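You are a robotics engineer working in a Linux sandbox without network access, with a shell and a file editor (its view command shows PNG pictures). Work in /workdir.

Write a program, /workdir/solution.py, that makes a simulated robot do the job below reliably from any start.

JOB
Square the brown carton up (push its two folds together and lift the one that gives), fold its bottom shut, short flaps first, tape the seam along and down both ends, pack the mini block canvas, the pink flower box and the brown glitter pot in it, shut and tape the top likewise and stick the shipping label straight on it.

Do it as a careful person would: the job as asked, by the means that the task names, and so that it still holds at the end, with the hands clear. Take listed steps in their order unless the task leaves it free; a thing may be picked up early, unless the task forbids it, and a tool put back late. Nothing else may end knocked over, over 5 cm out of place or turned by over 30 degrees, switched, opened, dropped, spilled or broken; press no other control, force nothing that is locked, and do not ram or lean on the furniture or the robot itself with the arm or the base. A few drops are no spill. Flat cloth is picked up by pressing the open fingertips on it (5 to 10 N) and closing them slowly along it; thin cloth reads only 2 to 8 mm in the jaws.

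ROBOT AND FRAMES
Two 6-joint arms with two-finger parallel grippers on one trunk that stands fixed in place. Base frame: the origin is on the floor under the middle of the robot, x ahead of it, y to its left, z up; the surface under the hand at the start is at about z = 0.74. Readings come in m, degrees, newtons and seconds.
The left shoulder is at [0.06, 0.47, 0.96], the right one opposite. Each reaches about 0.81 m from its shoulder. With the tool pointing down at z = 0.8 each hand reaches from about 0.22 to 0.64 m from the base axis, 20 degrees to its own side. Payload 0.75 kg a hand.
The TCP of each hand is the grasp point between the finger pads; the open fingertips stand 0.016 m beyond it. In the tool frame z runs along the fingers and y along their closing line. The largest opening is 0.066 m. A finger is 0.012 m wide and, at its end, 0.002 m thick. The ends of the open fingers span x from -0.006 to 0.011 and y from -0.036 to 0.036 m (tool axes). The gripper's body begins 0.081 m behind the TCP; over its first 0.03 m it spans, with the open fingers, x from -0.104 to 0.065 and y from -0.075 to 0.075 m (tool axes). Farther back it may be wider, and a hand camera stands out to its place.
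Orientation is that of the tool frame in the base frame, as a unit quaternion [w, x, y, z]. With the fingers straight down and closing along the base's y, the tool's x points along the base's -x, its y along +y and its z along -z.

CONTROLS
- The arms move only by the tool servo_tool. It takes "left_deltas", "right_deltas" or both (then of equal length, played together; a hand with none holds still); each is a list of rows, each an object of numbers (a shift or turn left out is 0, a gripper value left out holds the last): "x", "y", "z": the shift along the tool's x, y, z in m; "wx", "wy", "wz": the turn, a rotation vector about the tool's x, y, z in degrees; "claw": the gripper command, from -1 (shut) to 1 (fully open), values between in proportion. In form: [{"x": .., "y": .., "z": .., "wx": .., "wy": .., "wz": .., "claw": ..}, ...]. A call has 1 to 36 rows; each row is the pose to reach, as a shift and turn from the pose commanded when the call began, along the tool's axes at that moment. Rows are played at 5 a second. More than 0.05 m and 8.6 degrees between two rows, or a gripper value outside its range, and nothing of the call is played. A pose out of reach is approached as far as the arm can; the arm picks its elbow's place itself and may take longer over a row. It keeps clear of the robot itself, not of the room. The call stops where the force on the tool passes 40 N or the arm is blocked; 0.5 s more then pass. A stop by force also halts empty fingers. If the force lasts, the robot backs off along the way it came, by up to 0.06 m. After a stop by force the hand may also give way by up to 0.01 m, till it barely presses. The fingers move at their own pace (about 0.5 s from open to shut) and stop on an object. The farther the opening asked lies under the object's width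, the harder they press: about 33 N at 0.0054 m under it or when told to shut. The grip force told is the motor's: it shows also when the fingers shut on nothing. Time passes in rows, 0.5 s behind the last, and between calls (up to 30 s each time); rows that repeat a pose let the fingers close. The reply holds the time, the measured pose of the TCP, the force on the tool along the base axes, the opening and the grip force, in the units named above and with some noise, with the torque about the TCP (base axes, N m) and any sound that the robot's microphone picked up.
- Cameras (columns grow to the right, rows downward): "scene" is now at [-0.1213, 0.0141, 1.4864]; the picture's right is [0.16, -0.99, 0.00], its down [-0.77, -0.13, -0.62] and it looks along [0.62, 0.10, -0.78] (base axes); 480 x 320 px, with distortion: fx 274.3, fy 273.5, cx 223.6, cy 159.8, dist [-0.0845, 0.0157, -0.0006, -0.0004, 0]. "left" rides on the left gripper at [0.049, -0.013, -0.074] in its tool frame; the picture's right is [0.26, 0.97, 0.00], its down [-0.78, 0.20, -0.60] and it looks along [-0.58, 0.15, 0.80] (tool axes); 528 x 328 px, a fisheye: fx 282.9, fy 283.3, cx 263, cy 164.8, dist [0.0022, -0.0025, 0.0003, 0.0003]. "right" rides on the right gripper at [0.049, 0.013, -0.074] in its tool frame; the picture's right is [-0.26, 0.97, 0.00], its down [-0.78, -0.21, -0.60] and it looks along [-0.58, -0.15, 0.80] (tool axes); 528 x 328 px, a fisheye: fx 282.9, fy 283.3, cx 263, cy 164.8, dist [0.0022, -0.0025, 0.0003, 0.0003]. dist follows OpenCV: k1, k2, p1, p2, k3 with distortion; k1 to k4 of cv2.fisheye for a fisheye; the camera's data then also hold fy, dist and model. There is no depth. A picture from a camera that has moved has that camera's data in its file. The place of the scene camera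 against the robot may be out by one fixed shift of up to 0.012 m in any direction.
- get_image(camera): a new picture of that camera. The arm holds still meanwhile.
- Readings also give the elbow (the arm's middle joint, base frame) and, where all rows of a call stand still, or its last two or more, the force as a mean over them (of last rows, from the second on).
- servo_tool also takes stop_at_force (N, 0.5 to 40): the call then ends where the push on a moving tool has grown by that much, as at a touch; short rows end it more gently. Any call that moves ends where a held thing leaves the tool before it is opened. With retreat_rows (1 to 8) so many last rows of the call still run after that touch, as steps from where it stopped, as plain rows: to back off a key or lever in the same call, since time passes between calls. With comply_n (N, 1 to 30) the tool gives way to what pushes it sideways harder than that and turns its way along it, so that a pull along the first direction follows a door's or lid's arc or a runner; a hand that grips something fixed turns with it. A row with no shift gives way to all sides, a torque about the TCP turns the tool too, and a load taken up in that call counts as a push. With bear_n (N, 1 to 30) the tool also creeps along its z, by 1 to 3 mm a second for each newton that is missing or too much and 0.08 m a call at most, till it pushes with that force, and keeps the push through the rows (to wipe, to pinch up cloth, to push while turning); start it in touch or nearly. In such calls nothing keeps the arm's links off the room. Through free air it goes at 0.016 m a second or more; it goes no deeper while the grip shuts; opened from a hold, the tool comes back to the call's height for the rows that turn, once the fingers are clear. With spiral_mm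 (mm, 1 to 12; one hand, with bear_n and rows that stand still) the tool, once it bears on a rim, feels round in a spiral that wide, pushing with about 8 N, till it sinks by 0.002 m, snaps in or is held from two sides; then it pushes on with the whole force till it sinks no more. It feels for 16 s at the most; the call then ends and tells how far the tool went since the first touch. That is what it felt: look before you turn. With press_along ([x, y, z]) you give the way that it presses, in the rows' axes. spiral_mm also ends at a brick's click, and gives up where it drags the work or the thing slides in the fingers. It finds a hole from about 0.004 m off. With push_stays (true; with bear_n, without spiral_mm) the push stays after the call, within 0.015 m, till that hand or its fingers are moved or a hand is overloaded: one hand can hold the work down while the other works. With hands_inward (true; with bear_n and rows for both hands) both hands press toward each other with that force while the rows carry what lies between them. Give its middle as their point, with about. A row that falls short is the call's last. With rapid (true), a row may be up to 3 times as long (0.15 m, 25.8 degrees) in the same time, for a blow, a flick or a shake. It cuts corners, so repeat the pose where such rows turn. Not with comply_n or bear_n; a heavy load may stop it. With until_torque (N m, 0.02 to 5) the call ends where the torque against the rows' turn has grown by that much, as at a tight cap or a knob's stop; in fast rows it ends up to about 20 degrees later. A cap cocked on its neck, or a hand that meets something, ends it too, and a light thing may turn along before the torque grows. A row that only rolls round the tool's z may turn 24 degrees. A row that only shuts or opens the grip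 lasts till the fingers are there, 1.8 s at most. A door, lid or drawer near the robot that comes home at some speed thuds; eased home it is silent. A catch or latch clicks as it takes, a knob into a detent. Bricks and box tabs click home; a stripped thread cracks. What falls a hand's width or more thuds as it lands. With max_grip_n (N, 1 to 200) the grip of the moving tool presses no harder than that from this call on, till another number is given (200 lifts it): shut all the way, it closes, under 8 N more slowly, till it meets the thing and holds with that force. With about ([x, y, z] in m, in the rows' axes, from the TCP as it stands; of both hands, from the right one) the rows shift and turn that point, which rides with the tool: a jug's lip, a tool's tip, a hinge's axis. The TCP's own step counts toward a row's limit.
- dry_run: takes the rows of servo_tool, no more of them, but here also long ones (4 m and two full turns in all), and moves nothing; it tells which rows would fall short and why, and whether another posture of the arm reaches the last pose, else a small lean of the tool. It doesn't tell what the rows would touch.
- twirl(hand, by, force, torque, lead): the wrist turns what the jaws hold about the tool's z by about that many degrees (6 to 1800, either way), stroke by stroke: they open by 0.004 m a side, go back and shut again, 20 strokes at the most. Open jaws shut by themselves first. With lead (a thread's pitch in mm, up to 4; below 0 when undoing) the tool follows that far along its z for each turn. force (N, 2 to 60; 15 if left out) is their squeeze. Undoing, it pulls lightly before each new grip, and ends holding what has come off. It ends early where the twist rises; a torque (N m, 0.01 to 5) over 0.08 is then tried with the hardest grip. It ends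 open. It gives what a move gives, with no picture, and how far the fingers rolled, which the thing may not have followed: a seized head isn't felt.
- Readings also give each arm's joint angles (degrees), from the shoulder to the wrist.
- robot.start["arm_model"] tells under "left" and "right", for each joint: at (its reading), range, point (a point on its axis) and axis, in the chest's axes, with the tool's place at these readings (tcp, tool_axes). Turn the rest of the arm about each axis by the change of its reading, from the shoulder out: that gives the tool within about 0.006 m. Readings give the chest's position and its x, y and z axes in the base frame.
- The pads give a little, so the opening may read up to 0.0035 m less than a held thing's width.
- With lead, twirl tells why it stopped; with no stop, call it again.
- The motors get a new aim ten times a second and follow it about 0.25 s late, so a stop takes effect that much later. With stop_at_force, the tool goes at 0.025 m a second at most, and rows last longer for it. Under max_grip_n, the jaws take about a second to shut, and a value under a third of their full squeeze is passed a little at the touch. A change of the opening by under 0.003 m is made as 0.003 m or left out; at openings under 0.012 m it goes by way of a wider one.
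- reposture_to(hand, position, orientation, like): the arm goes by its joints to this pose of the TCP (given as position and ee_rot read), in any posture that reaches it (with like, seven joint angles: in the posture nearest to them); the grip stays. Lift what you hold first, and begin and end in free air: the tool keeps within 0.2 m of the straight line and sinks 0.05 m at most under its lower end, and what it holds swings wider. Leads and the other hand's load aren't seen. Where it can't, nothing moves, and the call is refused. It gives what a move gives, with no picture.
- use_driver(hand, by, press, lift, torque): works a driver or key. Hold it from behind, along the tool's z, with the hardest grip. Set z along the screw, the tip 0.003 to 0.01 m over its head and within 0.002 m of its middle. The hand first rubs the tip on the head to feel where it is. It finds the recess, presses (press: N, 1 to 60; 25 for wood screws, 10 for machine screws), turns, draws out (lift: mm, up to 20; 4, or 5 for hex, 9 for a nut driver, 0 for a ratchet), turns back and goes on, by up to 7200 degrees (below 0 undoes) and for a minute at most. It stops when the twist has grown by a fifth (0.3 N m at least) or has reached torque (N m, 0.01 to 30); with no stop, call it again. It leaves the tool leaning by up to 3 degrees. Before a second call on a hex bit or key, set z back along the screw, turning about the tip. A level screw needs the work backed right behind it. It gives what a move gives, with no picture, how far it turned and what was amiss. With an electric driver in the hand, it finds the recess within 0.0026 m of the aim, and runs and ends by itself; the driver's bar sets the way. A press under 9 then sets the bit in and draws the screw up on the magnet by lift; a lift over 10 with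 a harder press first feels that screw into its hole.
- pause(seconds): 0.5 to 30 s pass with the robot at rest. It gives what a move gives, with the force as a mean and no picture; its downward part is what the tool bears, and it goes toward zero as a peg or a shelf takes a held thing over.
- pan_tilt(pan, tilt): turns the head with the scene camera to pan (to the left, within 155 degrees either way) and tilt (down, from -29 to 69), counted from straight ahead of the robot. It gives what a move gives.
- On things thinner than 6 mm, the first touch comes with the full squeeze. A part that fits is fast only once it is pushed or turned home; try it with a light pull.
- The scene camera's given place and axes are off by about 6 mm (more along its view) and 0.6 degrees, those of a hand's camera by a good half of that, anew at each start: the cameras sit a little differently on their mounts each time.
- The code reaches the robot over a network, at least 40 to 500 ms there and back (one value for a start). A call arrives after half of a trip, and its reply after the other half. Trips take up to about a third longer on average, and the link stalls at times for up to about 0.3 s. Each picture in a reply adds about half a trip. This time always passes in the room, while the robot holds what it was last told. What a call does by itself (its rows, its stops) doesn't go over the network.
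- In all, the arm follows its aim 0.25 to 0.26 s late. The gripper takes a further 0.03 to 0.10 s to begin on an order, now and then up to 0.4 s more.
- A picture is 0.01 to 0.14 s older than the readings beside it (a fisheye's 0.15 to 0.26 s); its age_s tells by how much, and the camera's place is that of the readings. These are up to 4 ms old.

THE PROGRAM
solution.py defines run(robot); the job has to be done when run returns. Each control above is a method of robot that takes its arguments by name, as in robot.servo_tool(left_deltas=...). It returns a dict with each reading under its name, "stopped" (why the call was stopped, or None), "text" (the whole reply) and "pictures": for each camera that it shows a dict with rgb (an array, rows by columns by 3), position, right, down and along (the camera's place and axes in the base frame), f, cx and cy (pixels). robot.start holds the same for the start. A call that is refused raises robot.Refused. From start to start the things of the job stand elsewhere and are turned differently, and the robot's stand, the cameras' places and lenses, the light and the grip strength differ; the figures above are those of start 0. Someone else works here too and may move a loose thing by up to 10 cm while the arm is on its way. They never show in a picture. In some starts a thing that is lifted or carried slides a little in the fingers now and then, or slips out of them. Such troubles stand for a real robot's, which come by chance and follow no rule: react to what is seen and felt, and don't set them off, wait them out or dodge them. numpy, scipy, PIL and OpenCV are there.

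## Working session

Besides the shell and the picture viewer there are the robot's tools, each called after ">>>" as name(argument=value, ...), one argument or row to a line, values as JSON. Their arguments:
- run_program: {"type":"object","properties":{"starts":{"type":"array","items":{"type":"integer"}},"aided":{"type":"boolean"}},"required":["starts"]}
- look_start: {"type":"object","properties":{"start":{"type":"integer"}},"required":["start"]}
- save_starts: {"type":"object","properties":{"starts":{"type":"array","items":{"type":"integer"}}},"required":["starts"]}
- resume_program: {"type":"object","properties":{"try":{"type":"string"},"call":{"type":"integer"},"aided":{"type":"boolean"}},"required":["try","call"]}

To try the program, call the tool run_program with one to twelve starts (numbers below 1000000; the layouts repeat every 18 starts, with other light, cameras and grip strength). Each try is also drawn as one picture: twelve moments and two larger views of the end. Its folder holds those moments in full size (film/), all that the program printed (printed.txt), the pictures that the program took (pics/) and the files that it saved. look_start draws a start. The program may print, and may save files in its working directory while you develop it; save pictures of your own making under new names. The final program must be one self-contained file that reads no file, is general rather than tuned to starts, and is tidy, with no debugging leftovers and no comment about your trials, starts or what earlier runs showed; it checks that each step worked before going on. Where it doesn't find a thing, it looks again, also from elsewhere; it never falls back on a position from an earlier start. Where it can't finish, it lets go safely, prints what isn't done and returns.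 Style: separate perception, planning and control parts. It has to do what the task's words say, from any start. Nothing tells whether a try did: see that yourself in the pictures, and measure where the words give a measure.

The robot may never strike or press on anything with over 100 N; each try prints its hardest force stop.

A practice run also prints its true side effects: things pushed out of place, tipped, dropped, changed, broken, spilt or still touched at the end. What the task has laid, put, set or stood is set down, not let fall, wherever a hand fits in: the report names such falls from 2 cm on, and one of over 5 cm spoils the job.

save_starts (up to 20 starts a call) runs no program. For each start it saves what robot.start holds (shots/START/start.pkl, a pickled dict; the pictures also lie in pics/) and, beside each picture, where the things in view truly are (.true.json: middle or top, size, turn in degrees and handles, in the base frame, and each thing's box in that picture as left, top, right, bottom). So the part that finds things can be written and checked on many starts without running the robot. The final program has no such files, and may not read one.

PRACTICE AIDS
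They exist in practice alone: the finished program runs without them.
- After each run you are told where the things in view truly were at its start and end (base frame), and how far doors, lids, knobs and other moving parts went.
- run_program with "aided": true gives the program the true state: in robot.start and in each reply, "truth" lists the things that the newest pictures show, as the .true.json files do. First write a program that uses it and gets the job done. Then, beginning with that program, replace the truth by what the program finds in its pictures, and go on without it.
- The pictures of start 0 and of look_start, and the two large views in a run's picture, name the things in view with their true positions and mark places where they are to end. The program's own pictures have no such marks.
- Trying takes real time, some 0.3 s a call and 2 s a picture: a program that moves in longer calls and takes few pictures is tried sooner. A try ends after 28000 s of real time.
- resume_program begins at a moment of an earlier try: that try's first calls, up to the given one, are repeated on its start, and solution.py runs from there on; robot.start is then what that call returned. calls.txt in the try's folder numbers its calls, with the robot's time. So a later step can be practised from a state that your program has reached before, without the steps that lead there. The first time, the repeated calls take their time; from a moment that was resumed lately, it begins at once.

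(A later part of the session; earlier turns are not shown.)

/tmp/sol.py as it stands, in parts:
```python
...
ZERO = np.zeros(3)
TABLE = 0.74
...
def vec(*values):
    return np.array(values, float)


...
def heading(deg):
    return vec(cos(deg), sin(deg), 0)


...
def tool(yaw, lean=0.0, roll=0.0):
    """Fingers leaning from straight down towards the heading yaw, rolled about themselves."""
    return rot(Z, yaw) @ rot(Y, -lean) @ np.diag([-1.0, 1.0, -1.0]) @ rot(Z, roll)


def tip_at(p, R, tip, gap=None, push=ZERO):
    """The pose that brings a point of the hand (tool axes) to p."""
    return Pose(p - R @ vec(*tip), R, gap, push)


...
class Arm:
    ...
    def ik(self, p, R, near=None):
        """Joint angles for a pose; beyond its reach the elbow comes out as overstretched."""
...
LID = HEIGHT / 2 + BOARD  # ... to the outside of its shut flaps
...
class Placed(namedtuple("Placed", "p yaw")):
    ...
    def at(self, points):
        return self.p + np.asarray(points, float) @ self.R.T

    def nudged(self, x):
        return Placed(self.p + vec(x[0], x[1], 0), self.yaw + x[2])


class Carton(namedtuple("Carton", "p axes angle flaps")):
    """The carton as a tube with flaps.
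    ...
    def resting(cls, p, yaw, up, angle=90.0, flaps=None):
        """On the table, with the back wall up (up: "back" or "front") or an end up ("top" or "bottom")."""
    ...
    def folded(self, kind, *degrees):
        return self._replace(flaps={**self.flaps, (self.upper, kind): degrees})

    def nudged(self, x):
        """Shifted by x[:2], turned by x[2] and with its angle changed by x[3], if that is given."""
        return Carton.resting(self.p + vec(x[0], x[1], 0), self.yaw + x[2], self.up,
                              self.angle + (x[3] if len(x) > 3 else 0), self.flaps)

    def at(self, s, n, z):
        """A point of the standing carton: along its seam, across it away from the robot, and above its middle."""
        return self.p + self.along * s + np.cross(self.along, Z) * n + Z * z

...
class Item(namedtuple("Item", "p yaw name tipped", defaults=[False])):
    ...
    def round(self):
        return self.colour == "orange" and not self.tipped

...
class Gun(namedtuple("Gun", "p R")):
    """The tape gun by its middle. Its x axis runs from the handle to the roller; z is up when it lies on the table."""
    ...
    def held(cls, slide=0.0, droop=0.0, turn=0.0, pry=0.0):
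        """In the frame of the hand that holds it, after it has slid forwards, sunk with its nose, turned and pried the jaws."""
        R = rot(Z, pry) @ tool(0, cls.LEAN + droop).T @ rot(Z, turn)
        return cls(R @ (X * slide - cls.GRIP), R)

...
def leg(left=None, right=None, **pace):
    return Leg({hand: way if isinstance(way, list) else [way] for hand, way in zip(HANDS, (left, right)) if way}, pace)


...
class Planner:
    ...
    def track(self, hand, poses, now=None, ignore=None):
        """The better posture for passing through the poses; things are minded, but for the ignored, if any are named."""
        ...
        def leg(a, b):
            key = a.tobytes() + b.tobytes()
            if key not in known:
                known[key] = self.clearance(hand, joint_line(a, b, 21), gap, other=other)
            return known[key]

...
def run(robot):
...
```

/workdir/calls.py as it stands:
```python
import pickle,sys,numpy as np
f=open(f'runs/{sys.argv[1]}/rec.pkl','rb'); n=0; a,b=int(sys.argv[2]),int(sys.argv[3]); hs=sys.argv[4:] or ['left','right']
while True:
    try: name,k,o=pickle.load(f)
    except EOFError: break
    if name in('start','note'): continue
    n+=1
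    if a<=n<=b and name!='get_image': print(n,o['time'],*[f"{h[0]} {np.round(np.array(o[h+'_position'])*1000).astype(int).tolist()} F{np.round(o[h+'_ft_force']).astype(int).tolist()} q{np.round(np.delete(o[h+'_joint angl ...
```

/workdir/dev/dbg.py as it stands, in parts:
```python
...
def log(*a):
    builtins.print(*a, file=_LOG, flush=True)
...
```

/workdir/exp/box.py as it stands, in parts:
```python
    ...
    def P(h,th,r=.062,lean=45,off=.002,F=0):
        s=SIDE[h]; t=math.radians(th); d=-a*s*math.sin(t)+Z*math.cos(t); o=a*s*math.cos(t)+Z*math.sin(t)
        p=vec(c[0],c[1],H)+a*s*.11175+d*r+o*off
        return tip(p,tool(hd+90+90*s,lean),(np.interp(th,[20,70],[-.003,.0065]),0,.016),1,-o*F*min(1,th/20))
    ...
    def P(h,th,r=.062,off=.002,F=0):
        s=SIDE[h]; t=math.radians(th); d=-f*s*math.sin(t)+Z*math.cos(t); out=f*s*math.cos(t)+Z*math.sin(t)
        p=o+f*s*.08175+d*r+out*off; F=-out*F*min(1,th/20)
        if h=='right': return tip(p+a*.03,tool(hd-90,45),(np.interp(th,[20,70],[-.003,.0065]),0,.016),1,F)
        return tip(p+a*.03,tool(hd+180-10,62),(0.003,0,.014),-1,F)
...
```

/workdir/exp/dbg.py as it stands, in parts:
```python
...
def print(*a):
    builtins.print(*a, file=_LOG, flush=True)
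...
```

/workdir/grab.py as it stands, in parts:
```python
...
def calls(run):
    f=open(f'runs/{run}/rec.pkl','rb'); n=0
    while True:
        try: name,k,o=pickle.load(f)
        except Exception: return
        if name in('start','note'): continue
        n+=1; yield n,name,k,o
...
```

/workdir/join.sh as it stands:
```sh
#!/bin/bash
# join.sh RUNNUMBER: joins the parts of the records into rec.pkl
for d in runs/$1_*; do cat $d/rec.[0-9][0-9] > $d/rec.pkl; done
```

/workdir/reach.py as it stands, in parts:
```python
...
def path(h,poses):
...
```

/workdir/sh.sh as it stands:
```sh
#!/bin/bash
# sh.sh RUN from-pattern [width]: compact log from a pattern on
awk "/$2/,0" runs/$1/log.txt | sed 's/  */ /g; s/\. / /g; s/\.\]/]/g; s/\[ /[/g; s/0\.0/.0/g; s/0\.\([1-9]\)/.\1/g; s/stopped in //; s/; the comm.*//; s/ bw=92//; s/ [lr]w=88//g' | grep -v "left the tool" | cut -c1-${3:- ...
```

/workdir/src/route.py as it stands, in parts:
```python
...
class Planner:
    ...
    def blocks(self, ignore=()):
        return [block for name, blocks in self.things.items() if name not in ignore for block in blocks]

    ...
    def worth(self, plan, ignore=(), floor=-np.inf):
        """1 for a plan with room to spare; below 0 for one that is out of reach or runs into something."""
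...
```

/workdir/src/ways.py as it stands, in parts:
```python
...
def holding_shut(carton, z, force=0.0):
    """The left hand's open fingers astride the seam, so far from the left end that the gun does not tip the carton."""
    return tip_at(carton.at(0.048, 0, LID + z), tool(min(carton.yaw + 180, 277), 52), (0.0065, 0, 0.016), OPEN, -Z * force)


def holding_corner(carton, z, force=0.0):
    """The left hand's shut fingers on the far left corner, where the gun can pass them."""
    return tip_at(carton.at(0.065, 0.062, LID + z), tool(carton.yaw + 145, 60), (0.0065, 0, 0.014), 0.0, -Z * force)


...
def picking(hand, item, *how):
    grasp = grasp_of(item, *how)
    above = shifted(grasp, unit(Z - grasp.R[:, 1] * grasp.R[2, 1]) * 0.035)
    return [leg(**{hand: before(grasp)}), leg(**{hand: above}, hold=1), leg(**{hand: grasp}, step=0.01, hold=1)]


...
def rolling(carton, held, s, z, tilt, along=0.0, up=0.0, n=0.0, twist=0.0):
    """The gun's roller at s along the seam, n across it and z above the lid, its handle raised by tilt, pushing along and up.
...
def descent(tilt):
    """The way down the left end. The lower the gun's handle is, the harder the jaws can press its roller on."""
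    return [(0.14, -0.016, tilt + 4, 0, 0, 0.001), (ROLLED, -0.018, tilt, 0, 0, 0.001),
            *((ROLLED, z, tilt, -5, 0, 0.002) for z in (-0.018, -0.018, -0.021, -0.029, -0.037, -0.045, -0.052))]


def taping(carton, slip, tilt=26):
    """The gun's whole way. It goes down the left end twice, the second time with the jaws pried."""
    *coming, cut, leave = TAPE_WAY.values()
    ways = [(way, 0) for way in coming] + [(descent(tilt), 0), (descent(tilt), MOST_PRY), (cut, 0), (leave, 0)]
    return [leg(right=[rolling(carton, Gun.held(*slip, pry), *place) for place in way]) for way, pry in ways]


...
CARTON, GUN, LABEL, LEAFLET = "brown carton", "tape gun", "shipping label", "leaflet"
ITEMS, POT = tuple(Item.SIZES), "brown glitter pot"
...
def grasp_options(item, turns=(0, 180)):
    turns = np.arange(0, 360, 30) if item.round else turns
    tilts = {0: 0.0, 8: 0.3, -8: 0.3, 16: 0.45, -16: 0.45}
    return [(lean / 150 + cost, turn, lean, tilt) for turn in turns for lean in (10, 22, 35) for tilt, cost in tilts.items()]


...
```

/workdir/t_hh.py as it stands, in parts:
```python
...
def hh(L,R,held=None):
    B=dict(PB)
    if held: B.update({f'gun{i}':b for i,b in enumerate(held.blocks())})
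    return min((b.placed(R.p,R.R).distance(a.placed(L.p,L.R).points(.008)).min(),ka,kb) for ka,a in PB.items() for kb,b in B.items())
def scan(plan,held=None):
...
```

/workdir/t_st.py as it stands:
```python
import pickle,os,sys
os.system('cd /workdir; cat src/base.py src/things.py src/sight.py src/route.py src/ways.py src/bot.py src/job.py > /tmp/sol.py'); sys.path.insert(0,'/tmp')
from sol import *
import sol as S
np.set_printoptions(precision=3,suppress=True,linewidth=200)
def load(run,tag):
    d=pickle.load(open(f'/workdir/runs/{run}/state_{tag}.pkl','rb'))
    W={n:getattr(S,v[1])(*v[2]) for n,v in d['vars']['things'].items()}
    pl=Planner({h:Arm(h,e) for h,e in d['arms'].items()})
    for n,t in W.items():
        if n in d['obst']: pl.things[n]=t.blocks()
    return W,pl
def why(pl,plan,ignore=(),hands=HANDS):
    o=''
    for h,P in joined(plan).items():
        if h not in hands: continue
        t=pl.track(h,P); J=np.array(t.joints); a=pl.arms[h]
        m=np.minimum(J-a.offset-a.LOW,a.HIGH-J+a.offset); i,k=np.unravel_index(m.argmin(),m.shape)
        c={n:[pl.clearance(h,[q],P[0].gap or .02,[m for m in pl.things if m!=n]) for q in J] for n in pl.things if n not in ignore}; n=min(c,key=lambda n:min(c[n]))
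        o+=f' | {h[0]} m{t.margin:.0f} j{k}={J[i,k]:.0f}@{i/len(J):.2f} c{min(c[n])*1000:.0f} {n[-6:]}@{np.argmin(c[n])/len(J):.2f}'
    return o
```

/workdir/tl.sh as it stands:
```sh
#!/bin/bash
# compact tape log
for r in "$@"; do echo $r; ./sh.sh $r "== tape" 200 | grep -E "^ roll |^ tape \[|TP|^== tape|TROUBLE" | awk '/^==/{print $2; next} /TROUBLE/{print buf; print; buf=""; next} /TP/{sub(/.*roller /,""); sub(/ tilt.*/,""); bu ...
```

```bash
cd /workdir && ls runs/138_start212/pics | grep png | sed -n '62,84p' | tr '\n' ' '; cat grab.py | head -12; ./join.sh 138 >/dev/null 2>&1; python3 calls.py 138_start212 249 268 right | cut -c1-170; grep -n "gun slip" runs/138_start212/log.txt; sed -n 213,250p src/things.py
```

```text
168_scene.png 173_scene.png 185_scene.png 186_scene.png 187_scene.png 190_scene.png 196_scene.png 197_scene.png 200_scene.png 206_scene.png 208_scene.png 210_scene.png 217_scene.png 219_scene.png 229_scene.png 230_scene.png 231_scene.png 232_scene.png 233_scene.png 236_scene.png 249_scene.png 250_scene.png 253_scene.png """grab.py scale cols x0 y0 x1 y1 RUN:n[,n..] ... -> v/a.png from the pictures in rec.pkl"""
import pickle,sys,numpy as np,cv2
def calls(run):
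    f=open(f'runs/{run}/rec.pkl','rb'); n=0
    while True:
        try: name,k,o=pickle.load(f)
        except Exception: return
        if name in('start','note'): continue
        n+=1; yield n,name,k,o
if __name__=='__main__':
    sc,cols=float(sys.argv[1]),int(sys.argv[2]); x0,y0,x1,y1=map(int,sys.argv[3:7]); ims=[]
    for a in sys.argv[7:]:
249 509.4 r [445 -515 812] F[-6 0 4] q[-17 15 136 97 20 -121] g53 
250 511.4 r [448 -519 768] F[-4 0 5] q[-17 24 135 121 22 -146] g53 
251 512.5 r [448 -519 768] F[-4 0 5] q[-17 24 135 121 22 -146] g53 
252 514.5 r [449 -519 768] F[-4 2 4] q[-17 25 135 121 22 -146] g22 
253 516.2 r [447 -514 802] F[6 -3 -13] q[-17 18 135 103 20 -127] g22 
257 521.5 r [541 -457 1000] F[-2 -1 1] q[4 -1 121 111 -8 -46] g0 stopped in row 11 (rig heard: thud
258 523.0 r [541 -457 1000] F[2 -1 0] q[4 -1 121 111 -8 -46] g0 
259 527.0 r [447 -312 1185] F[3 0 -4] q[28 -21 106 160 -38 6] g0 
260 529.5 r [418 -251 1155] F[2 -2 3] q[42 -18 109 143 -41 29] g0 
263 533.2 r [418 -251 1154] F[1 -1 3] q[42 -18 109 143 -41 29] g0 
264 536.9 r [418 -251 1154] F[0 -1 3] q[42 -18 109 143 -41 29] g0 
265 538.3 r [418 -252 1145] F[-1 -2 1] q[42 -18 109 144 -42 29] g53 
266 540.6 r [417 -252 1246] F[-5 -3 -7] q[42 -15 87 153 -58 15] g53 
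267 545.1 r [463 -342 1253] F[8 1 2] q[9 -25 114 79 19 -18] g53 
268 548.5 r [315 -497 1016] F[8 0 2] q[-10 -31 129 6 64 -8] g53 
93:   gun slip [-4.  0.  2.] 0 true lean 4 [-8.  1. -4.]
97:   gun slip [16. 30.  2.] 0 None
    HUB = disc(vec(0.0365, 0.008, 0.0245), 0.038)
    ROLLER, GRIP, CENTRE = vec(0.14, -0.051, 0), vec(-0.04, -0.0184, -0.0085), vec(0.03, -0.005, 0)
    BLOCKS = (HANDLE, Block.spanning((-0.017, -0.025, -0.029), (0.089, 0.039, 0.026)),
              Block.spanning((0.004, -0.046, -0.029), (0.068, 0.06, 0.026)),
              Block.spanning((0.07, -0.064, -0.029), (0.153, -0.015, 0.026)))
    WEIGHT = 4.0
    LEAN = 35  # of the fingers on its handle, so that the handle's tail rests against the hand's camera
    PRYING = 4500  # degrees that it turns for each metre that it pries the jaws open
    colour = "red"

    @classmethod
    def lying(cls, p, yaw):
        return cls(at_height(p, cls.LYING), rot(Z, yaw))

    @property
    def yaw(self):
        return bearing(self.R[:, 0])

    def at(self, points):
        return self.p + points @ self.R.T

    def nudged(self, x):
        return Gun(self.p + vec(x[0], x[1], 0), rot(Z, x[2]) @ self.R)

    @classmethod
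    def held(cls, slide=0.0, droop=0.0, turn=0.0, pry=0.0):
        """In the frame of the hand that holds it, after it has slid forwards, sunk with its nose, turned and pried the jaws."""
        R = rot(Z, pry) @ tool(0, cls.LEAN + droop).T @ rot(Z, turn)
        return cls(R @ (X * slide - cls.GRIP), R)

    def placed(self, p, R):
        return Gun(p + R @ self.p, R @ self.R)

    def solids(self):
        """Its red parts."""
        return [self.at(corners(self.HANDLE)), self.at(self.HUB)]

    def blocks(self):
```

```bash
cd /workdir && python3 grab.py 1.0 3 0 0 480 320 138_start212:248,293,281 && grep -n "call 257" runs/138_start212/log.txt | cut -c1-220
```

```text
95:   !! call 257 STOP stopped in row 11 (right hand): the held thing left the tool; the commanded pose is now the measured one
```

View /workdir/v/a.png

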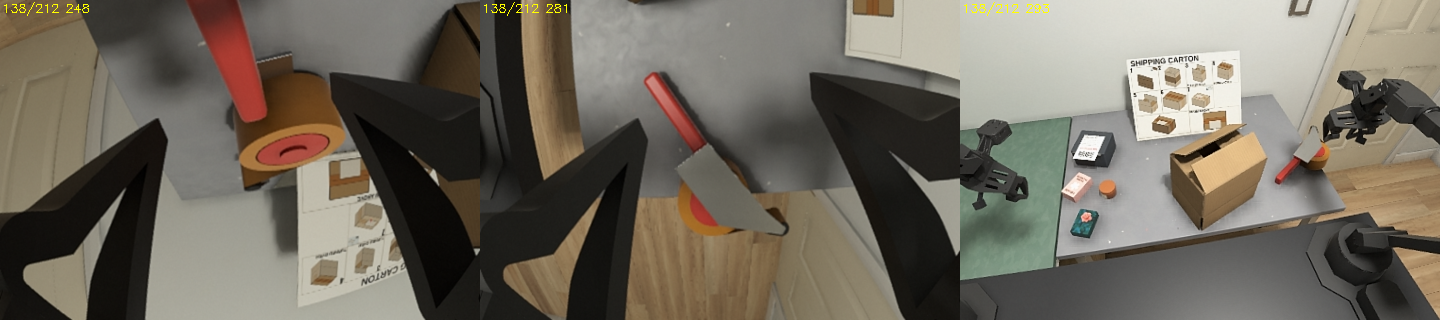

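```bash
cd /workdir; ./tl.sh 138_start218 | sed -n '6p' | cut -c200-2300; sed -n '154,163p;171,178p' runs/138_start221/log.txt | cut -c1-140; python3 calls.py 138_start221 390 393 left | cut -c1-150; ./tl.sh 138_start221 | sed -n '6p' | cut -c200-1300
```

```text
1 12]|143 -5 9 g2p-0|115 -2 -13 g2p0 [130 5 -14]|105 -0 -4 g2p6 r|107 -0 -13 g2p12|107 -1 -22 g2p18|106 -1 -27 g2p18|105 -1 -32 g0p18|103 -1 -33 g0p18 [101 15 7]|n-3 d-3[101 15 7]|136 5 -30 g0p18|109 5 -19 g0p18 [106 13 19]|109 5 -19 g0p18|109 5 -19 g0p18|108 5 -20 g0p18|106 4 -30 g0p18|104 5 -31 g0p18|102 6 -32 g0p18 [101 12 8]|n-4 d-9[101 12 8]|135 10 -30 g0p18|107 9 -26 g0p18 [106 11 12]|107 9 -26 g0p18|107 9 -26 g0p18|107 9 -26 g0p18|107 9 -27 g0p18|105 9 -32 g0p18|103 10 -34 g0p18 [103 8 6]|n-4 d-15[103 8 6]|135 17 -32 g0p18|112 16 -25 g0p18 [109 8 16]|112 16 -25 g0p18|112 16 -25 g0p18|112 16 -25 g0p18|108 16 -29 g0p18|106 15 -34 g0p18|105 16 -35 g0p18 [104 5 7]|n-1 d-17[104 5 7]|93 19 -34 g0p18|86 21 -33 g0p18|79 25 -31 g0p18|77 25 -28 g0p18|-119 2 60 r, S[-95 -37 74]
== pack_canvas t=696 n=374
   see n=375 carton [ 0.383 -0.184] 97 s0.86 err[-2.  2.  2.] -0 tilt0 bBf=90 bw=91 lw=89 rBf=94 rw=89
   see n=376 er box [0.368 0.184] 53 s0.51 err[-0. -0.  0.] 1
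   see n=377 er pot [0.494 0.029] 0 s0.81 err[-2. -0.  0.] 0
   see n=378 canvas [0.458 0.24 ] -61 s0.75 err[-1. -1.  0.] -1
   see n=381 canvas* [0.459 0.241] -60 s0.77 err[0. 0. 0.] 0
   see n=389 canvas [0.5   0.205] -62 s0.80 err[ 0. -1.  0.] -0
   see n=391 canvas* [0.501 0.206] -61 s0.80 err[ 1. -0.  0.] 1
   !! call 393 STOP stopped in row 5 (left hand): the force on the tool passed its limit at 42 N (the readings are from after the 
TROUBLE n=393 t=728 a hand was stopped (stopped in row 5 (left hand): the force on the tool passed its limit at 42 N (the readings are from 
   see n=402 er box [0.368 0.184] 52 s0.52 err[-0. -0.  0.] 0
   see n=404 er box* [0.369 0.185] 52 s0.79 err[1. 1. 0.] 0
   see n=414 carton [ 0.383 -0.184] 97 s0.86 err[-2.  2.  2.] -0 tilt0 bBf=90 bw=91 rBf=94 rw=89
   see n=415 er box [0.339 0.157] -20 s0.53 err[-1. -1.  0.] 0
   see n=416 er pot [0.494 0.029] 0 s0.81 err[-2. -0.  0.] 0
   see n=417 canvas [0.501 0.205] -63 s0.80 err[ 1. -1.  0.] -1
   see n=419 canvas* [0.501 0.206] -61 s0.80 err[ 1. -0.  0.] 1
   !! call 421 STOP stopped in row 5 (left hand): the force on the tool passed its limit at 43 N (the readings are from after the 
390 725.2 l [467 254 847] F[-8 3 1] q[23 22 106 20 38 -56] g65 
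392 726.9 l [498 204 796] F[-10 8 4] q[27 35 94 19 36 -51] g65 
393 728.4 l [501 201 792] F[-4 2 3] q[27 36 94 21 34 -51] g65 stopped in row 5 (left
```

```bash
cd /workdir && grep -n " g{" dev/dbg.py | cut -c1-400; cat > t_pry.py <<'E'
import re,subprocess,glob,sys,numpy as np
rows=[]
for d in sorted(glob.glob('runs/13[2-9]_start*')+glob.glob('runs/12[6-7]_start*')):
    if not glob.glob(d+'/log.txt'): continue
    o=subprocess.run(['./tl.sh',d[5:]],capture_output=True,text=True).stdout
    for l in o.splitlines():
        M=re.findall(r'\|(\d+) (-?\d+) (-?\d+) g(-?\d+)p(-?\d+)[ rS]*\[(\d+) (-?\d+) (-?\d+)\]',l)
        if len(M)>1:
            a,b=[list(map(int,m)) for m in M[:2]]
            rows.append(a+b)
            if len(sys.argv)>1: print(d[5:8],d[14:],'%d,%d g%dp%d [%d]'%(a[0],a[2],a[3],a[4],a[7]),'-> %d,%d g%dp%d [%d,%d]'%(b[0],b[2],b[3],b[4],b[5],b[7]),end=' | ')
R=np.array(rows); print(len(R))
for k,name in ((0,'first'),(8,'end')):
    s,n,z,g,p,S,N,Z=R[:,k:k+8].T; ok=S>120
    print(name,'true z: pct',np.percentile(Z,[0,5,25,50,75,95,100]),'on wall',ok.mean())
    for A,t in ((np.c_[g-p,g*0+1],'g-p'),(np.c_[g-p,124-s,g*0+1],'g-p,ds'),(np.c_[124-s,g*0+1],'ds'),(np.c_[g,p,124-s,g*0+1],'g,p,ds')):
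        c=np.linalg.lstsq(A[ok],(Z-z)[ok],rcond=None)[0]; print('  ',t,np.round(c,2),'rms %.1f of %.1f'%(np.std(A[ok]@c-(Z-z)[ok]),np.std((Z-z)[ok])))
E
python3 t_pry.py v
```

```text
36:        s += f" | {h[0]} {p} e{np.round((p-a[0])*1000)} r{angle_between(R,a[1]):.1f} F{np.round(b.now[h+'_ft_force'])} g{b.gap(h)}"
126 47 134,-14 g6p0 [-17] -> 129,-48 g9p0 [130,-54] | 126 47 130,-9 g3p0 [1] -> 130,-13 g6p0 [125,-1] | 126 48 126,-17 g0p0 [-23] -> 125,-50 g0p0 [130,-55] | 126 48 115,-12 g3p0 [-15] -> 126,-48 g3p8 [130,-35] | 126 48 126,-16 g3p0 [-16] -> 126,-46 g3p0 [131,-48] | 126 49 126,-19 g2p0 [-29] -> 125,-48 g8p3 [129,-57] | 126 49 129,-17 g2p0 [-21] -> 129,-49 g2p0 [129,-53] | 126 50 129,-16 g3p0 [-27] -> 127,-45 g3p0 [130,-55] | 126 50 125,-20 g3p0 [-29] -> 126,-52 g3p1 [130,-58] | 126 52 117,-20 g-1p0 [-34] -> 126,-51 g2p7 [131,-51] | 126 52 126,-19 g2p0 [-24] -> 126,-51 g2p0 [129,-56] | 126 53 118,-14 g0p0 [-29] -> 125,-49 g3p5 [130,-53] | 126 53 121,-15 g0p0 [-23] -> 126,-49 g0p4 [130,-48] | 126 54 129,-17 g6p0 [-25] -> 126,-48 g9p0 [130,-58] | 126 54 133,-19 g1p0 [-17] -> 132,-51 g1p0 [130,-48] | 126 55 127,-16 g5p0 [-29] -> 126,-47 g5p0 [131,-62] | 126 55 131,-17 g2p0 [-18] -> 131,-48 g2p0 [131,-51] | 126 56 118,-17 g2p0 [-24] -> 125,-48 g2p5 [131,-44] | 126 57 128,-17 g2p0 [-25] -> 125,-48 g9p2 [131,-59] | 126 57 129,-18 g2p0 [-20] -> 128,-49 g2p0 [131,-53] | 127 58 129,-18 g6p0 [-26] -> 126,-47 g10p0 [130,-58] | 127 59 125,-18 g7p0 [-28] -> 125,-50 g22p6 [130,-58] | 127 59 132,-17 g1p0 [-18] -> 131,-48 g1p0 [131,-49] | 127 60 125,-11 g3p0 [-18] -> 125,-50 g1p1 [129,-56] | 127 61 121,-16 g6p0 [-28] -> 125,-51 g28p13 [130,-59] | 127 61 128,-19 g2p0 [-26] -> 128,-50 g2p0 [131,-58] | 127 62 114,-11 g5p0 [-37] -> 123,-48 g38p18 [129,-61] | 127 62 119,-16 g3p0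 [-24] -> 125,-49 g5p4 [131,-50] | 127 63 127,-16 g3p0 [-26] -> 125,-47 g5p1 [129,-58] | 127 63 124,-16 g1p0 [-22] -> 123,-53 g10p5 [129,-58] | 132 64 124,-16 g3p0 [-25] -> 124,-51 g17p7 [131,-63] | 132 64 127,-17 g3p0 [-22] -> 126,-49 g1p0 [130,-54] | 132 64 127,-18 g1p0 [-18] -> 127,-48 g1p0 [130,-48] | 132 65 133,-9 g2p0 [-7] -> 128,-47 g7p0 [130,-50] | 132 65 136,-17 g4p0 [-14] -> 132,-48 g4p0 [129,-43] | 132 66 122,-10 g0p0 [-18] -> 125,-51 g13p8 [130,-55] | 132 66 127,-16 g0p0 [-22] -> 127,-50 g0p0 [130,-57] | 132 67 123,-12 g0p0 [-26] -> 124,-50 g11p6 [130,-62] | 132 67 131,-17 g3p0 [-21] -> 131,-49 g3p0 [130,-52] | 132 68 121,-16 g9p0 [-39] -> 124,-54 g29p12 [130,-69] | 132 68 130,-19 g3p0 [-27] -> 129,-50 g3p0 [129,-59] | 132 68 104,3 g9p0 [6] -> 102,-31 g2p18 [78,8] | 132 68 125,-15 g5p0 [-22] -> 125,-48 g5p1 [130,-54] | 132 68 127,-17 g3p0 [-23] -> 126,-48 g3p0 [130,-55] | 132 69 121,-17 g3p0 [-21] -> 126,-47 g3p3 [131,-48] | 132 69 125,-18 g3p0 [-21] -> 125,-49 g3p0 [131,-52] | 132 70 119,-16 g2p0 [-24] -> 126,-50 g16p13 [130,-50] | 132 70 125,-17 g2p0 [-14] -> 126,-47 g-1p1 [131,-44] | 132 71 120,-16 g0p0 [-30] -> 126,-47 g0p4 [130,-55] | 132 71 127,-16 g3p0 [-29] -> 127,-47 g3p0 [130,-60] | 132 72 128,-21 g3p0 [-31] -> 125,-49 g5p0 [131,-62] | 132 72 125,-16 g3p0 [-21] -> 125,-49 g5p3 [132,-54] | 132 73 125,-16 g2p0 [-20] -> 125,-49 g5p2 [130,-53] | 132 73 127,-16 g2p0 [-14] -> 126,-46 g2p0 [131,-46] | 132 74 125,-15 g3p0 [-19] -> 125,-46 g1p1 [131,-49] | 132 74 128,-17 g6p0 [-18] -> 127,-50 g6p0 [130,-50] | 132 74 123,-14 g3p0 [-17] -> 126,-48 g1p3 [131,-45] | 132 78 122,-12 g3p0 [-26] -> 125,-49 g8p3 [131,-61] | 132 78 129,-17 g3p0 [-25] -> 128,-52 g3p0 [131,-60] | 133 65 134,-6 g-1p0 [0] -> 107,-22 g-1p12 [86,15] | 133 65 132,-14 g9p0 [-20] -> 130,-46 g12p0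 [131,-54] | 133 65 130,-17 g7p0 [-20] -> 126,-49 g12p0 [130,-55] | 133 68 127,-20 g3p0 [-38] -> 126,-51 g3p0 [130,-70] | 133 68 130,-17 g3p0 [-31] -> 129,-49 g3p0 [131,-62] | 135 202 121,-18 g23p0 [-41] -> 125,-51 g37p8 [132,-69] | 135 202 138,-21 g2p0 [-19] -> 135,-50 g2p0 [130,-49] | 135 210 144,9 g1p0 [8] -> 122,-14 g2p0 [131,-18] | 135 210 130,-17 g2p0 [-19] -> 129,-48 g4p0 [132,-51] | 136 202 120,-16 g21p0 [-45] -> 125,-49 g33p8 [133,-70] | 136 210 131,-12 g2p0 [-9] -> 130,-48 g2p0 [130,-45] | 136 66 123,-15 g3p0 [-25] -> 124,-48 g11p6 [131,-53] | 136 68 121,-15 g5p0 [-40] -> 124,-52 g29p13 [130,-67] | 136 69 117,-13 g4p0 [-16] -> 126,-46 g10p6 [131,-40] | 136 78 121,-16 g4p0 [-39] -> 126,-51 g25p14 [130,-69] | 138 218 117,-12 g0p0 [-22] -> 125,-46 g0p7 [130,-39] | 138 218 115,-13 g2p0 [-14] -> 103,-33 g0p18 [101,7] | 138 218 117,-13 g0p0 [-13] -> 102,-34 g0p18 [95,7] | 138 218 119,-14 g0p0 [-15] -> 125,-46 g0p5 [130,-35] | 138 219 115,-13 g8p0 [-36] -> 124,-47 g34p18 [129,-57] | 138 219 129,-19 g-9p0 [-23] -> 128,-50 g-9p0 [132,-54] | 138 221 127,-16 g2p0 [-28] -> 126,-48 g2p0 [129,-61] | 138 221 124,-15 g-1p0 [-18] -> 125,-50 g6p8 [130,-50] | 138 221 124,-17 g2p0 [-19] -> 126,-47 g2p2 [131,-47] | 83
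first true z: pct [-45.  -38.9 -27.  -22.  -18.   -7.2   8. ] on wall 0.9879518072289156
   g-p [-0.91 -4.3 ] rms 6.5 of 7.4
   g-p,ds [-0.82 -0.59 -5.46] rms 5.7 of 7.4
   ds [-0.65 -8.07] rms 6.5 of 7.4
   g,p,ds [-0.82  0.   -0.59 -5.46] rms 5.7 of 7.4
end true z: pct [-70.  -68.8 -58.  -54.  -48.   -2.7  15. ] on wall 0.9518072289156626
   g-p [-0.64 -2.45] rms 5.4 of 6.9
   g-p,ds [-0.61 -0.56 -3.96] rms 5.3 of 6.9
   ds [-0.89 -7.27] rms 6.6 of 6.9
   g,p,ds [-0.71  1.13 -0.9  -5.67] rms 5.1 of 6.9
```

```bash
cd /workdir && sed -n '179,196p' runs/138_start221/log.txt | cut -c1-110; sed -n '280,300p' runs/138_start221/log.txt | cut -c1-130; sed -n 240,263p src/ways.py; sed -n 486,510p src/ways.py; sed -n 254,272p src/things.py; python3 grab.py 1.0 3 0 0 480 320 138_start221:391,389,419
```

```text
TROUBLE n=421 t=773 a hand was stopped (stopped in row 5 (left hand): the force on the tool passed its limit a
   see n=424 carton [ 0.383 -0.184] 97 s0.86 err[-2.  2.  2.] -0 tilt0 bBf=90 bw=91 rBf=94 rw=89
   recovered n=424
   see n=425 carton [ 0.383 -0.184] 97 s0.86 err[-2.  2.  2.] -0 tilt0 bBf=90 bw=91 rBf=94 rw=89
   inside teal 0
   inside pink 0
   inside orange 3
   see n=429 canvas [0.5   0.205] -63 s0.80 err[ 0. -1.  0.] -1
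   see n=430 er box [0.339 0.157] -20 s0.53 err[-1. -1.  0.] 0
   see n=432 er box* [0.341 0.158] -20 s0.69 err[ 1. -0.  0.] 0
   see n=442 carton [ 0.383 -0.184] 97 s0.86 err[-2.  2.  2.] -0 tilt0 bBf=90 bw=91 rBf=94 rw=89
   see n=443 er box [0.337 0.162] -19 s0.54 err[-1. -1.  0.] -0
   see n=444 er pot [0.494 0.029] 0 s0.81 err[-2. -0.  0.] 0
   see n=445 canvas [0.501 0.205] -62 s0.80 err[ 1. -1.  0.] -0
   see n=447 canvas* [0.501 0.205] -61 s0.81 err[ 1. -1.  0.] 1
   see n=457 canvas [0.334 0.014] 0 s0.83 err[ 0. -0.  0.] 0
   choose 0.87 [0, 12] 0s
   see n=459 canvas* [0.331 0.014] -0 s0.74 err[-3.  0.  0.] -0
   TP  box [ 387. -190.  797.] yaw112.8 up[-0. -0.] roller [25.  4. 12.] tilt69 |d|95 btf=91 ftf=90 ltf=94 
   roll [ 0.085  0.012 66.     2.    -7.    -0.003] -> [ 94. -12.  12.] [ -2. -10.   4.]   rip, rip
   gun slip [ 5. -0.  2.] 8 true lean 4 [ 3.  2. -8.]
   roll steer -> [n-11 d2] []
   TP  box [ 387. -190.  797.] yaw112.8 up[-0. -0.] roller [94.  4. 11.] tilt67 |d|95 btf=91 ftf=90 ltf=94 
   roll [ 0.138  0.01  42.     1.     0.    -0.002] -> [145.  -7.   9.] [ -1. -19.  -6.] g2p-0  rip
   choose 0.83 [26] 0s
   roll [ 0.126 -0.018 26.    -5.     0.     0.002] -> [124.  -5. -15.] [-1.  6. -1.] g-1p0  rip
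   TP  box [ 387. -190.  797.] yaw112.8 up[-0. -0.] roller [130.  10. -18.] tilt28 |d|96 btf=90 ftf=90 ltf=94 
   roll [ 0.126 -0.018 26.    -5.     0.     0.002] -> [121.  -6. -16.] [-2. -2. -1.] g2p1 
   roll [ 0.126 -0.021 26.    -5.     0.     0.002] -> [123.  -4. -21.] [-1.  8. -1.] g2p3  rip
   roll [ 0.126 -0.029 26.    -5.     0.     0.002] -> [124.  -5. -29.] [-3. -2. -0.] g6p5 
   roll [ 0.126 -0.037 26.    -5.     0.     0.002] -> [124.  -6. -37.] [-2. -1. -0.] g6p6 
   roll [ 0.126 -0.045 26.    -5.     0.     0.002] -> [124.  -5. -44.] [-2.  4. -0.] g6p7  rip
   roll [ 0.126 -0.052 26.    -5.     0.     0.002] -> [125.  -6. -50.] [-3. -3. -1.] g6p8 
   TP  box [ 387. -190.  797.] yaw112.8 up[-0. -0.] roller [130.   5. -50.] tilt28 |d|95 btf=90 ftf=90 ltf=94 
   roll steer -> [n-7 d-7] []
   TP  box [ 387. -190.  797.] yaw112.8 up[-0. -0.] roller [130.   5. -50.] tilt28 |d|95 btf=90 ftf=90 ltf=94 
   roll [ 0.14  -0.05  30.     0.     0.     0.001] -> [139.   6. -47.] [ -3. -22.  -2.] g6p8 
   !! call 677 STOP stopped in row 9 (right hand): the force on the tool passed its limit at 40 N (the readings are from after the
TROUBLE n=678 t=1245 a hand was stopped (stopped in row 9 (right hand): the force on the tool passed its limit at 40 N (the readin
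def grasp_of(item, turn, lean, tilt=0.0):
    """The fingers astride an item, leaning along it and tilted across it about their tips."""
    yaw, z = item.yaw + turn, (0.031 if item.tipped else max(0.0265, item.size[2] - 0.004)) + 0.003 * ramp(abs(tilt), 8, 16)
    tilting = rot(heading(yaw), tilt)
    return Pose(item.p + Z * (z - 0.013) + tilting @ Z * 0.013, tilting @ tool(yaw, lean), OPEN)


def before(grasp, back=0.1):
    """Where the hand's camera has a clear view of what the hand is about to take."""
    return shifted(grasp, grasp.R @ vec(0.025, 0, -back))


def picking(hand, item, *how):
    grasp = grasp_of(item, *how)
    above = shifted(grasp, unit(Z - grasp.R[:, 1] * grasp.R[2, 1]) * 0.035)
    return [leg(**{hand: before(grasp)}), leg(**{hand: above}, hold=1), leg(**{hand: grasp}, step=0.01, hold=1)]


def carrying(hand, item, goal, *how):
    """From the grasp of an item to where it stands as goal."""
    start, end = (grasp_of(place, *how)._replace(gap=None) for place in (item, goal))
    return [leg(**{hand: shifted(start, Z * 0.048)}, step=0.015), leg(**{hand: shifted(end, Z * 0.048)}),
            leg(**{hand: [shifted(end, Z * 0.012), end]}, step=0.012, hold=2)]


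def grasp_options(item, turns=(0, 180)):
    turns = np.arange(0, 360, 30) if item.round else turns
    tilts = {0: 0.0, 8: 0.3, -8: 0.3, 16: 0.45, -16: 0.45}
    return [(lean / 150 + cost, turn, lean, tilt) for turn in turns for lean in (10, 22, 35) for tilt, cost in tilts.items()]


def moving(planner, hand, item, places):
    """How best to move an item to one of the places (cost, point, yaw): its worth, the item there and the grasp."""
    def plan(goal, *how):
        return picking(hand, item, *how) + carrying(hand, item, goal, *how)

    others = planner.blocks(ignore=("table", "platform", item.name))
    grasps = [(cost + 1 - planner.worth(picking(hand, item, *how), (item.name,)), *how) for cost, *how in grasp_options(item)]
    options = []
    for cost, turn, lean, tilt in sorted(grasps)[:4]:
        for extra, p, yaw in places:
            goal = item._replace(p=p, yaw=yaw - turn)
            room = nearness(goal.blocks(), others)
            if room > 0.01:
                options.append((cost + extra + max(0.0, 0.03 - room) * 20, goal, turn, lean, tilt))
    if not options:
        raise Trouble(f"there is no room to put the {item.name}")
    return planner.best(options, plan, (item.name,))

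class Label(Placed):
    """The shipping label by its middle; its length runs along yaw, away from the end that stands off its feeder."""
    HALF, FED = vec(0.057, 0.038, 0), TABLE + 0.075
    colour = "white"

    def nudged(self, x):
        return Label(*super().nudged(x))

    def solids(self):
        return [self.at(CORNERS[::2] * self.HALF)]

    def blocks(self):
        """Its feeder, and its end that stands off that."""
        return [Block.spanning(low, high).placed(self.p, self.R)
                for low, high in (((-0.034, -0.06, -0.075), (0.086, 0.06, 0)), ((-0.057, -0.038, -0.012), (0, 0.038, 0)))]


class Leaflet(Placed):
    """The board with the instructions, by the middle of its foot; it leans back along yaw."""
```

View /workdir/v/a.png

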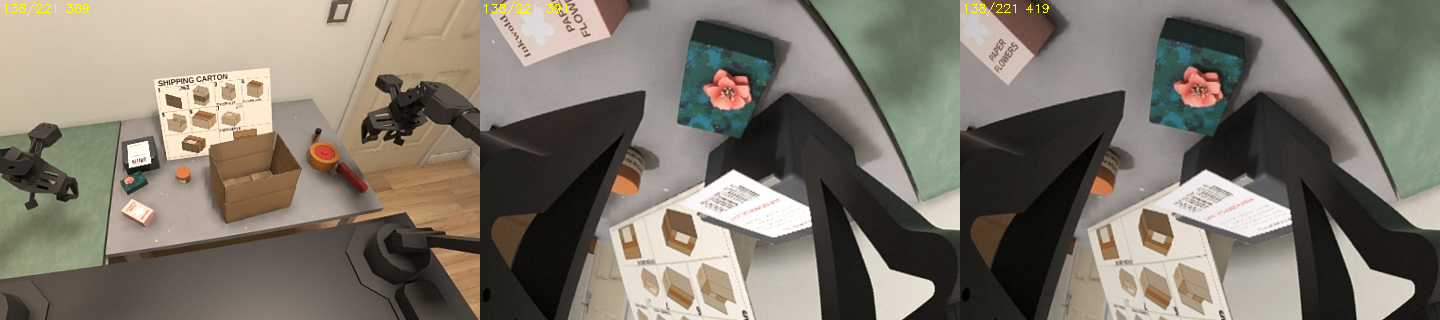

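```bash
cd /workdir && python3 calls.py 138_start221 673 678 right | cut -c1-120; python3 - <<'E'
import sys; sys.path.insert(0,'/workdir')
from grab import calls
for n,name,k,o in calls('138_start221'):
    if 664<=n<=678 and name=='servo_tool': print(n,[round(v*1000) for v in o['left_position']],o['left_ft_force'],o['right_ft_force'],len(k.get('right_deltas',[])))
E
sed -n 1,19p src/route.py; grep -n "^ITEMS\|^SIZES\|SIZE" src/*.py | head -5; cat > t_off.py <<'E'
from t_st import *
W,pl=load('138_start221','pack_canvas'); n='mini block canvas'
print({k:(v.p,round(v.yaw)) for k,v in W.items() if k in ITEMS+(LABEL,)})
it=W[n]._replace(p=vec(.501,.206,TABLE),yaw=-61); pl.things['pink flower box']=W['pink flower box']._replace(p=vec(.368,.184,TABLE),yaw=53).blocks()
for sh in (0,-.012,-.02,.012,.02):
    r=sorted(((round(pl.worth(picking('left',it._replace(p=it.p+heading(it.yaw)*sh),*how),(n,)),2),how) for c,*how in grasp_options(it)),reverse=True)
    print(sh,[(float(a),b) for a,b in r[:3]])
E
python3 t_off.py
```

```text
676 1241.0 r [291 81 935] F[-3 -22 -2] q[86 59 45 -74 90 -149] g22 
677 1243.4 r [288 77 940] F[0 -21 -2] q[86 58 45 -74 91 -151] g22 stopped in row 9 (righ
678 1244.8 r [287 77 940] F[-1 -22 -1] q[86 58 45 -74 91 -151] g22 
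664 [408, -102, 862] [-5.7, 7.2, 26.5] [-0.7, -18.7, -5.6] 0
665 [409, -101, 862] [-6.2, 6.9, 27.0] [-0.7, 6.2, -0.8] 0
667 [409, -101, 862] [-6.8, 6.8, 27.6] [-1.7, -2.1, -0.6] 0
668 [409, -101, 862] [-6.3, 6.4, 26.5] [-1.4, 7.9, -0.7] 0
669 [409, -101, 862] [-6.7, 6.3, 27.0] [-2.9, -1.9, -0.1] 0
670 [409, -101, 862] [-6.6, 7.0, 27.4] [-2.0, -1.3, -0.2] 0
671 [409, -101, 862] [-6.2, 5.6, 28.1] [-2.4, 4.2, -0.1] 0
672 [409, -101, 862] [-5.9, 7.2, 27.0] [-2.6, -2.6, -0.6] 0
676 [410, -101, 862] [-6.3, 7.1, 27.4] [-3.2, -21.8, -1.6] 0
677 [411, -101, 862] [-8.6, 8.6, 1.5] [-0.3, -21.1, -1.9] 0
678 [407, -103, 862] [7.1, -5.5, 23.6] [-1.4, -22.4, -1.2] 0
# ======================================================================================
# Planning: reach, clearance and routes
# ======================================================================================

PALM = np.vstack([Block.spanning(low, high).points(0.026) for low, high in (
    ((-0.023, -0.075, -0.10), (0.023, 0.075, -0.075)),  # rail
    ((0.038, -0.025, -0.095), (0.063, 0.025, -0.072)),  # camera
    ((-0.12, -0.026, -0.14), (-0.065, 0.026, -0.095)),  # bracket
    ((-0.04, -0.026, -0.2), (0.02, 0.026, -0.125)))])  # body
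FINGER = np.array([(0.0065, 0.001, 0.015), (-0.003, 0.001, 0.015), (0.002, 0.008, 0.0), (0.002, 0.014, -0.018),
                   (0.014, 0.004, -0.018), (-0.015, 0.004, -0.018), (0, 0.023, -0.04), (0.03, 0.01, -0.055),
                   (-0.031, 0.01, -0.058), (0, 0.038, -0.057)])
HOME = {"left": Pose(vec(0.30, 0.30, 1.0), tool(-25, 20)), "right": Pose(vec(0.32, -0.50, 1.02), tool(0, 20))}

# The joint angles along a way, how far they stay inside their ranges (degrees) and how far the arm stays off things (m).
Track = namedtuple("Track", "joints margin clearance")

# A plan is a list of legs: for each hand that moves its poses, which the hands pass in step; and how fast.
Leg = namedtuple("Leg", "ways pace")
src/things.py:174:    SIZES = {"mini block canvas": (0.0795, 0.0555, 0.0255), "pink flower box": (0.0895, 0.052, 0.0335),
src/things.py:179:        return dict(zip(self.SIZES, ("teal", "pink", "orange")))[self.name]
src/things.py:183:        return vec(0.0665, 0.0515, 0.0515) if self.tipped else vec(*self.SIZES[self.name])
src/ways.py:400:ITEMS, POT = tuple(Item.SIZES), "brown glitter pot"
{'shipping label': (array([0.577, 0.176, 0.815]), 7), 'mini block canvas': (array([0.458, 0.24 , 0.74 ]), -60), 'pink flower box': (array([0.368, 0.184, 0.74 ]), 52), 'brown glitter pot': (array([0.494, 0.029, 0.74 ]), 0)}
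0 [(0.27, [0, 22, 16]), (0.19, [0, 22, 8]), (0.18, [0, 35, 8])]
-0.012 [(0.54, [0, 35, 0]), (0.49, [0, 10, 8]), (0.48, [0, 35, 8])]
-0.02 [(0.79, [0, 35, 0]), (0.78, [0, 22, 0]), (0.54, [0, 10, 0])]
0.012 [(0.04, [0, 10, 16]), (-0.01, [0, 22, 16]), (-0.05, [0, 35, 16])]
0.02 [(-0.21, [0, 10, 16]), (-0.3, [0, 22, 16]), (-0.43, [0, 35, 16])]
```

```bash
cd /workdir && grep -n "^STRAINING\|^SPRINGING" src/*.py; cat > t_off.py <<'E'
from t_hh import *
W,pl=load('138_start221','tape2'); c=W[CARTON]; c=Carton.resting(vec(.385,-.19,0),112.5,c.up,90,c.flaps); a=pl.arms['right']
q=vec(86,58,45,-74,90,-149)
for pry in (8,0):
  for place in [(0.14,-0.05,30,0,0,.001)]+descent(26)[:3]+descent(26)[-1:]+[(0.134,-0.016,26)]:
    H=Gun.held(.005,0,2,pry); P=rolling(c._replace(p=c.at(0,.007,0)),H,*place); q=a.ik(P.p,P.R,q)
    print(pry,place[:3],np.round(P.p*1000),np.round(q),hh(holding_corner(c,0),P,H))
E
python3 t_off.py; grep -h "force on the tool" runs/13[2-8]*/log.txt runs/12[67]*/log.txt | cut -c1-75 | wc -l; grep "force on the tool" -B2 runs/13[2-8]*/log.txt runs/12[67]*/log.txt | grep " roll " | cut -c1-150
```

```text
src/bot.py:6:SPRINGING, STRAINING = ("left the tool", 12), ("passed its limit|blocked", 2)
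8 (0.14, -0.05, 30) [292.  79. 929.] [  86.   59.   44.  -72.   90. -147.] (np.float64(-0.0006875286824505923), 'rail', 'gun2')
8 (0.14, -0.016, 30) [292.  79. 963.] [  86.   57.   42.  -72.   91. -151.] (np.float64(-0.0006875286824505993), 'rail', 'gun1')
8 (0.1255, -0.018, 26) [294.  73. 950.] [  86.   57.   45.  -74.   91. -151.] (np.float64(-0.0006875286824505993), 'rail', 'gun1')
8 (0.1255, -0.018, 26) [295.  73. 950.] [  85.   58.   44.  -74.   91. -152.] (np.float64(-0.0016875286824505897), 'rail', 'gun1')
8 (0.1255, -0.052, 26) [295.  73. 916.] [  85.   60.   46.  -74.   90. -148.] (np.float64(-0.0016875286824505863), 'rail', 'gun2')
8 (0.134, -0.016, 26) [290.  80. 952.] [  86.   60.   40.  -74.   92. -154.] (np.float64(0.00031247131754935653), 'rail', 'gun1')
0 (0.14, -0.05, 30) [292.  79. 929.] [  86.   59.   44.  -72.   90. -139.] (np.float64(-0.0006875286824505923), 'rail', 'gun2')
0 (0.14, -0.016, 30) [292.  79. 963.] [  86.   57.   42.  -72.   91. -143.] (np.float64(-0.0006875286824505993), 'rail', 'gun1')
0 (0.1255, -0.018, 26) [294.  73. 950.] [  86.   57.   45.  -74.   91. -143.] (np.float64(-0.0006875286824505993), 'rail', 'gun1')
0 (0.1255, -0.018, 26) [295.  73. 950.] [  85.   58.   44.  -74.   91. -144.] (np.float64(-0.0016875286824505967), 'rail', 'gun1')
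0 (0.1255, -0.052, 26) [295.  73. 916.] [  85.   60.   46.  -74.   90. -140.] (np.float64(-0.0016875286824505932), 'rail', 'gun2')
0 (0.134, -0.016, 26) [290.  80. 952.] [  86.   60.   40.  -74.   92. -146.] (np.float64(0.00031247131754936), 'rail', 'gun1')
26
runs/138_start221/log.txt-   roll [ 0.14  -0.05  30.     0.     0.     0.001] -> [139.   6. -47.] [ -3. -22.  -2.] g6p8 
runs/127_start60/log.txt-   roll [-0.062  0.012 68.     2.    -7.    -0.001] -> [-61. -14.  10.] [-3. -3. -1.]  
```

```bash
cd /workdir && cat > t_lr.py <<'E'
from t_hh import *
W,pl=load('135_start210','tape'); b=W[CARTON].folded('long',90,90); t=load('138_start221','tape2')[0][CARTON]
C=[Carton.resting(vec(x,y,0),yaw,k.up,90,k.flaps).nudged((.008,0,-1)) for k,x,y,yaw in ((b,.382,-.205,113),(b,.398,-.194,112),(t,.384,-.203,112),(t,.385,-.19,111))]
H=Gun.held(); T=taping(C[0],ZERO)
for s,n,sw,pitch in ((.065,.062,0,60),(.065,.062,0,66),(.075,.062,-3,66),(.075,.066,-3,66),(.075,.066,0,66),(.08,.066,-5,66),(.085,.065,-6,66),(.08,.064,-5,64)):
    def corner(c,z): return tip_at(c.at(s,n, LID + z), tool(c.yaw + 145+sw, pitch), (0.0065, 0, 0.014), 0.0)
    m=[round(pl.track('left',[holding_shut(c,0),corner(c,.03),corner(c,0)]).margin) for c in C]
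    print(s,n,sw,pitch,m,scan([leg(left=corner(C[0],.03))]+T[6:7]+[leg(left=corner(C[0],0))]+T[7:],H))
E
python3 t_lr.py
```

```text
0.065 0.062 0 60 [15, 11, 8, 9]  1.1:26fing/gun3 2.0:26fing/gun3 3.2:9rail/gun1 4.2:5rail/gun1 5.8:-4rail/gun1 6.1:4rail/gun1 7.1:13rail/gun3
0.065 0.062 0 66 [15, 13, 7, 9]  1.1:28fing/gun3 2.0:28fing/gun3 3.2:13rail/gun3 4.2:9rail/gun1 5.8:1rail/gun1 6.1:8rail/gun1 7.1:17rail/gun3
0.075 0.062 -3 66 [15, 13, 7, 9]  1.1:30fing/gun3 2.0:31fing/gun3 3.2:19rail/gun3 4.2:15rail/gun1 5.8:7rail/gun1 6.1:14rail/gun1 7.1:23rail/gun3
0.075 0.066 -3 66 [15, 12, 7, 8]  1.1:34fing/gun3 2.0:35fing/gun3 3.2:23rail/gun3 4.2:19rail/gun1 5.8:11rail/gun1 6.1:18rail/gun1 7.1:27rail/gun3
0.075 0.066 0 66 [18, 15, 10, 10]  1.1:32fing/gun3 2.0:32fing/gun3 3.2:17rail/gun3 4.2:13rail/gun1 5.8:6rail/gun1 6.1:12rail/gun1 7.1:21rail/gun3
0.08 0.066 -5 66 [14, 11, 6, 7]  1.1:36 2.0:37 3.2:26rail/gun3 4.2:22rail/gun1 5.8:15rail/gun1 6.1:21rail/gun1 7.1:30rail/gun3
0.085 0.065 -6 66 [15, 12, 7, 8]  1.1:36 2.0:38 3.2:27rail/gun2 4.2:23rail/gun1 5.8:16rail/gun1 6.1:22rail/gun1 7.1:31rail/gun3
0.08 0.064 -5 64 [15, 11, 7, 8]  1.1:33fing/gun3 2.0:34fing/gun3 3.2:23rail/gun3 4.2:19rail/gun1 5.8:11rail/gun1 6.1:18rail/gun1 7.1:27rail/gun3
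```

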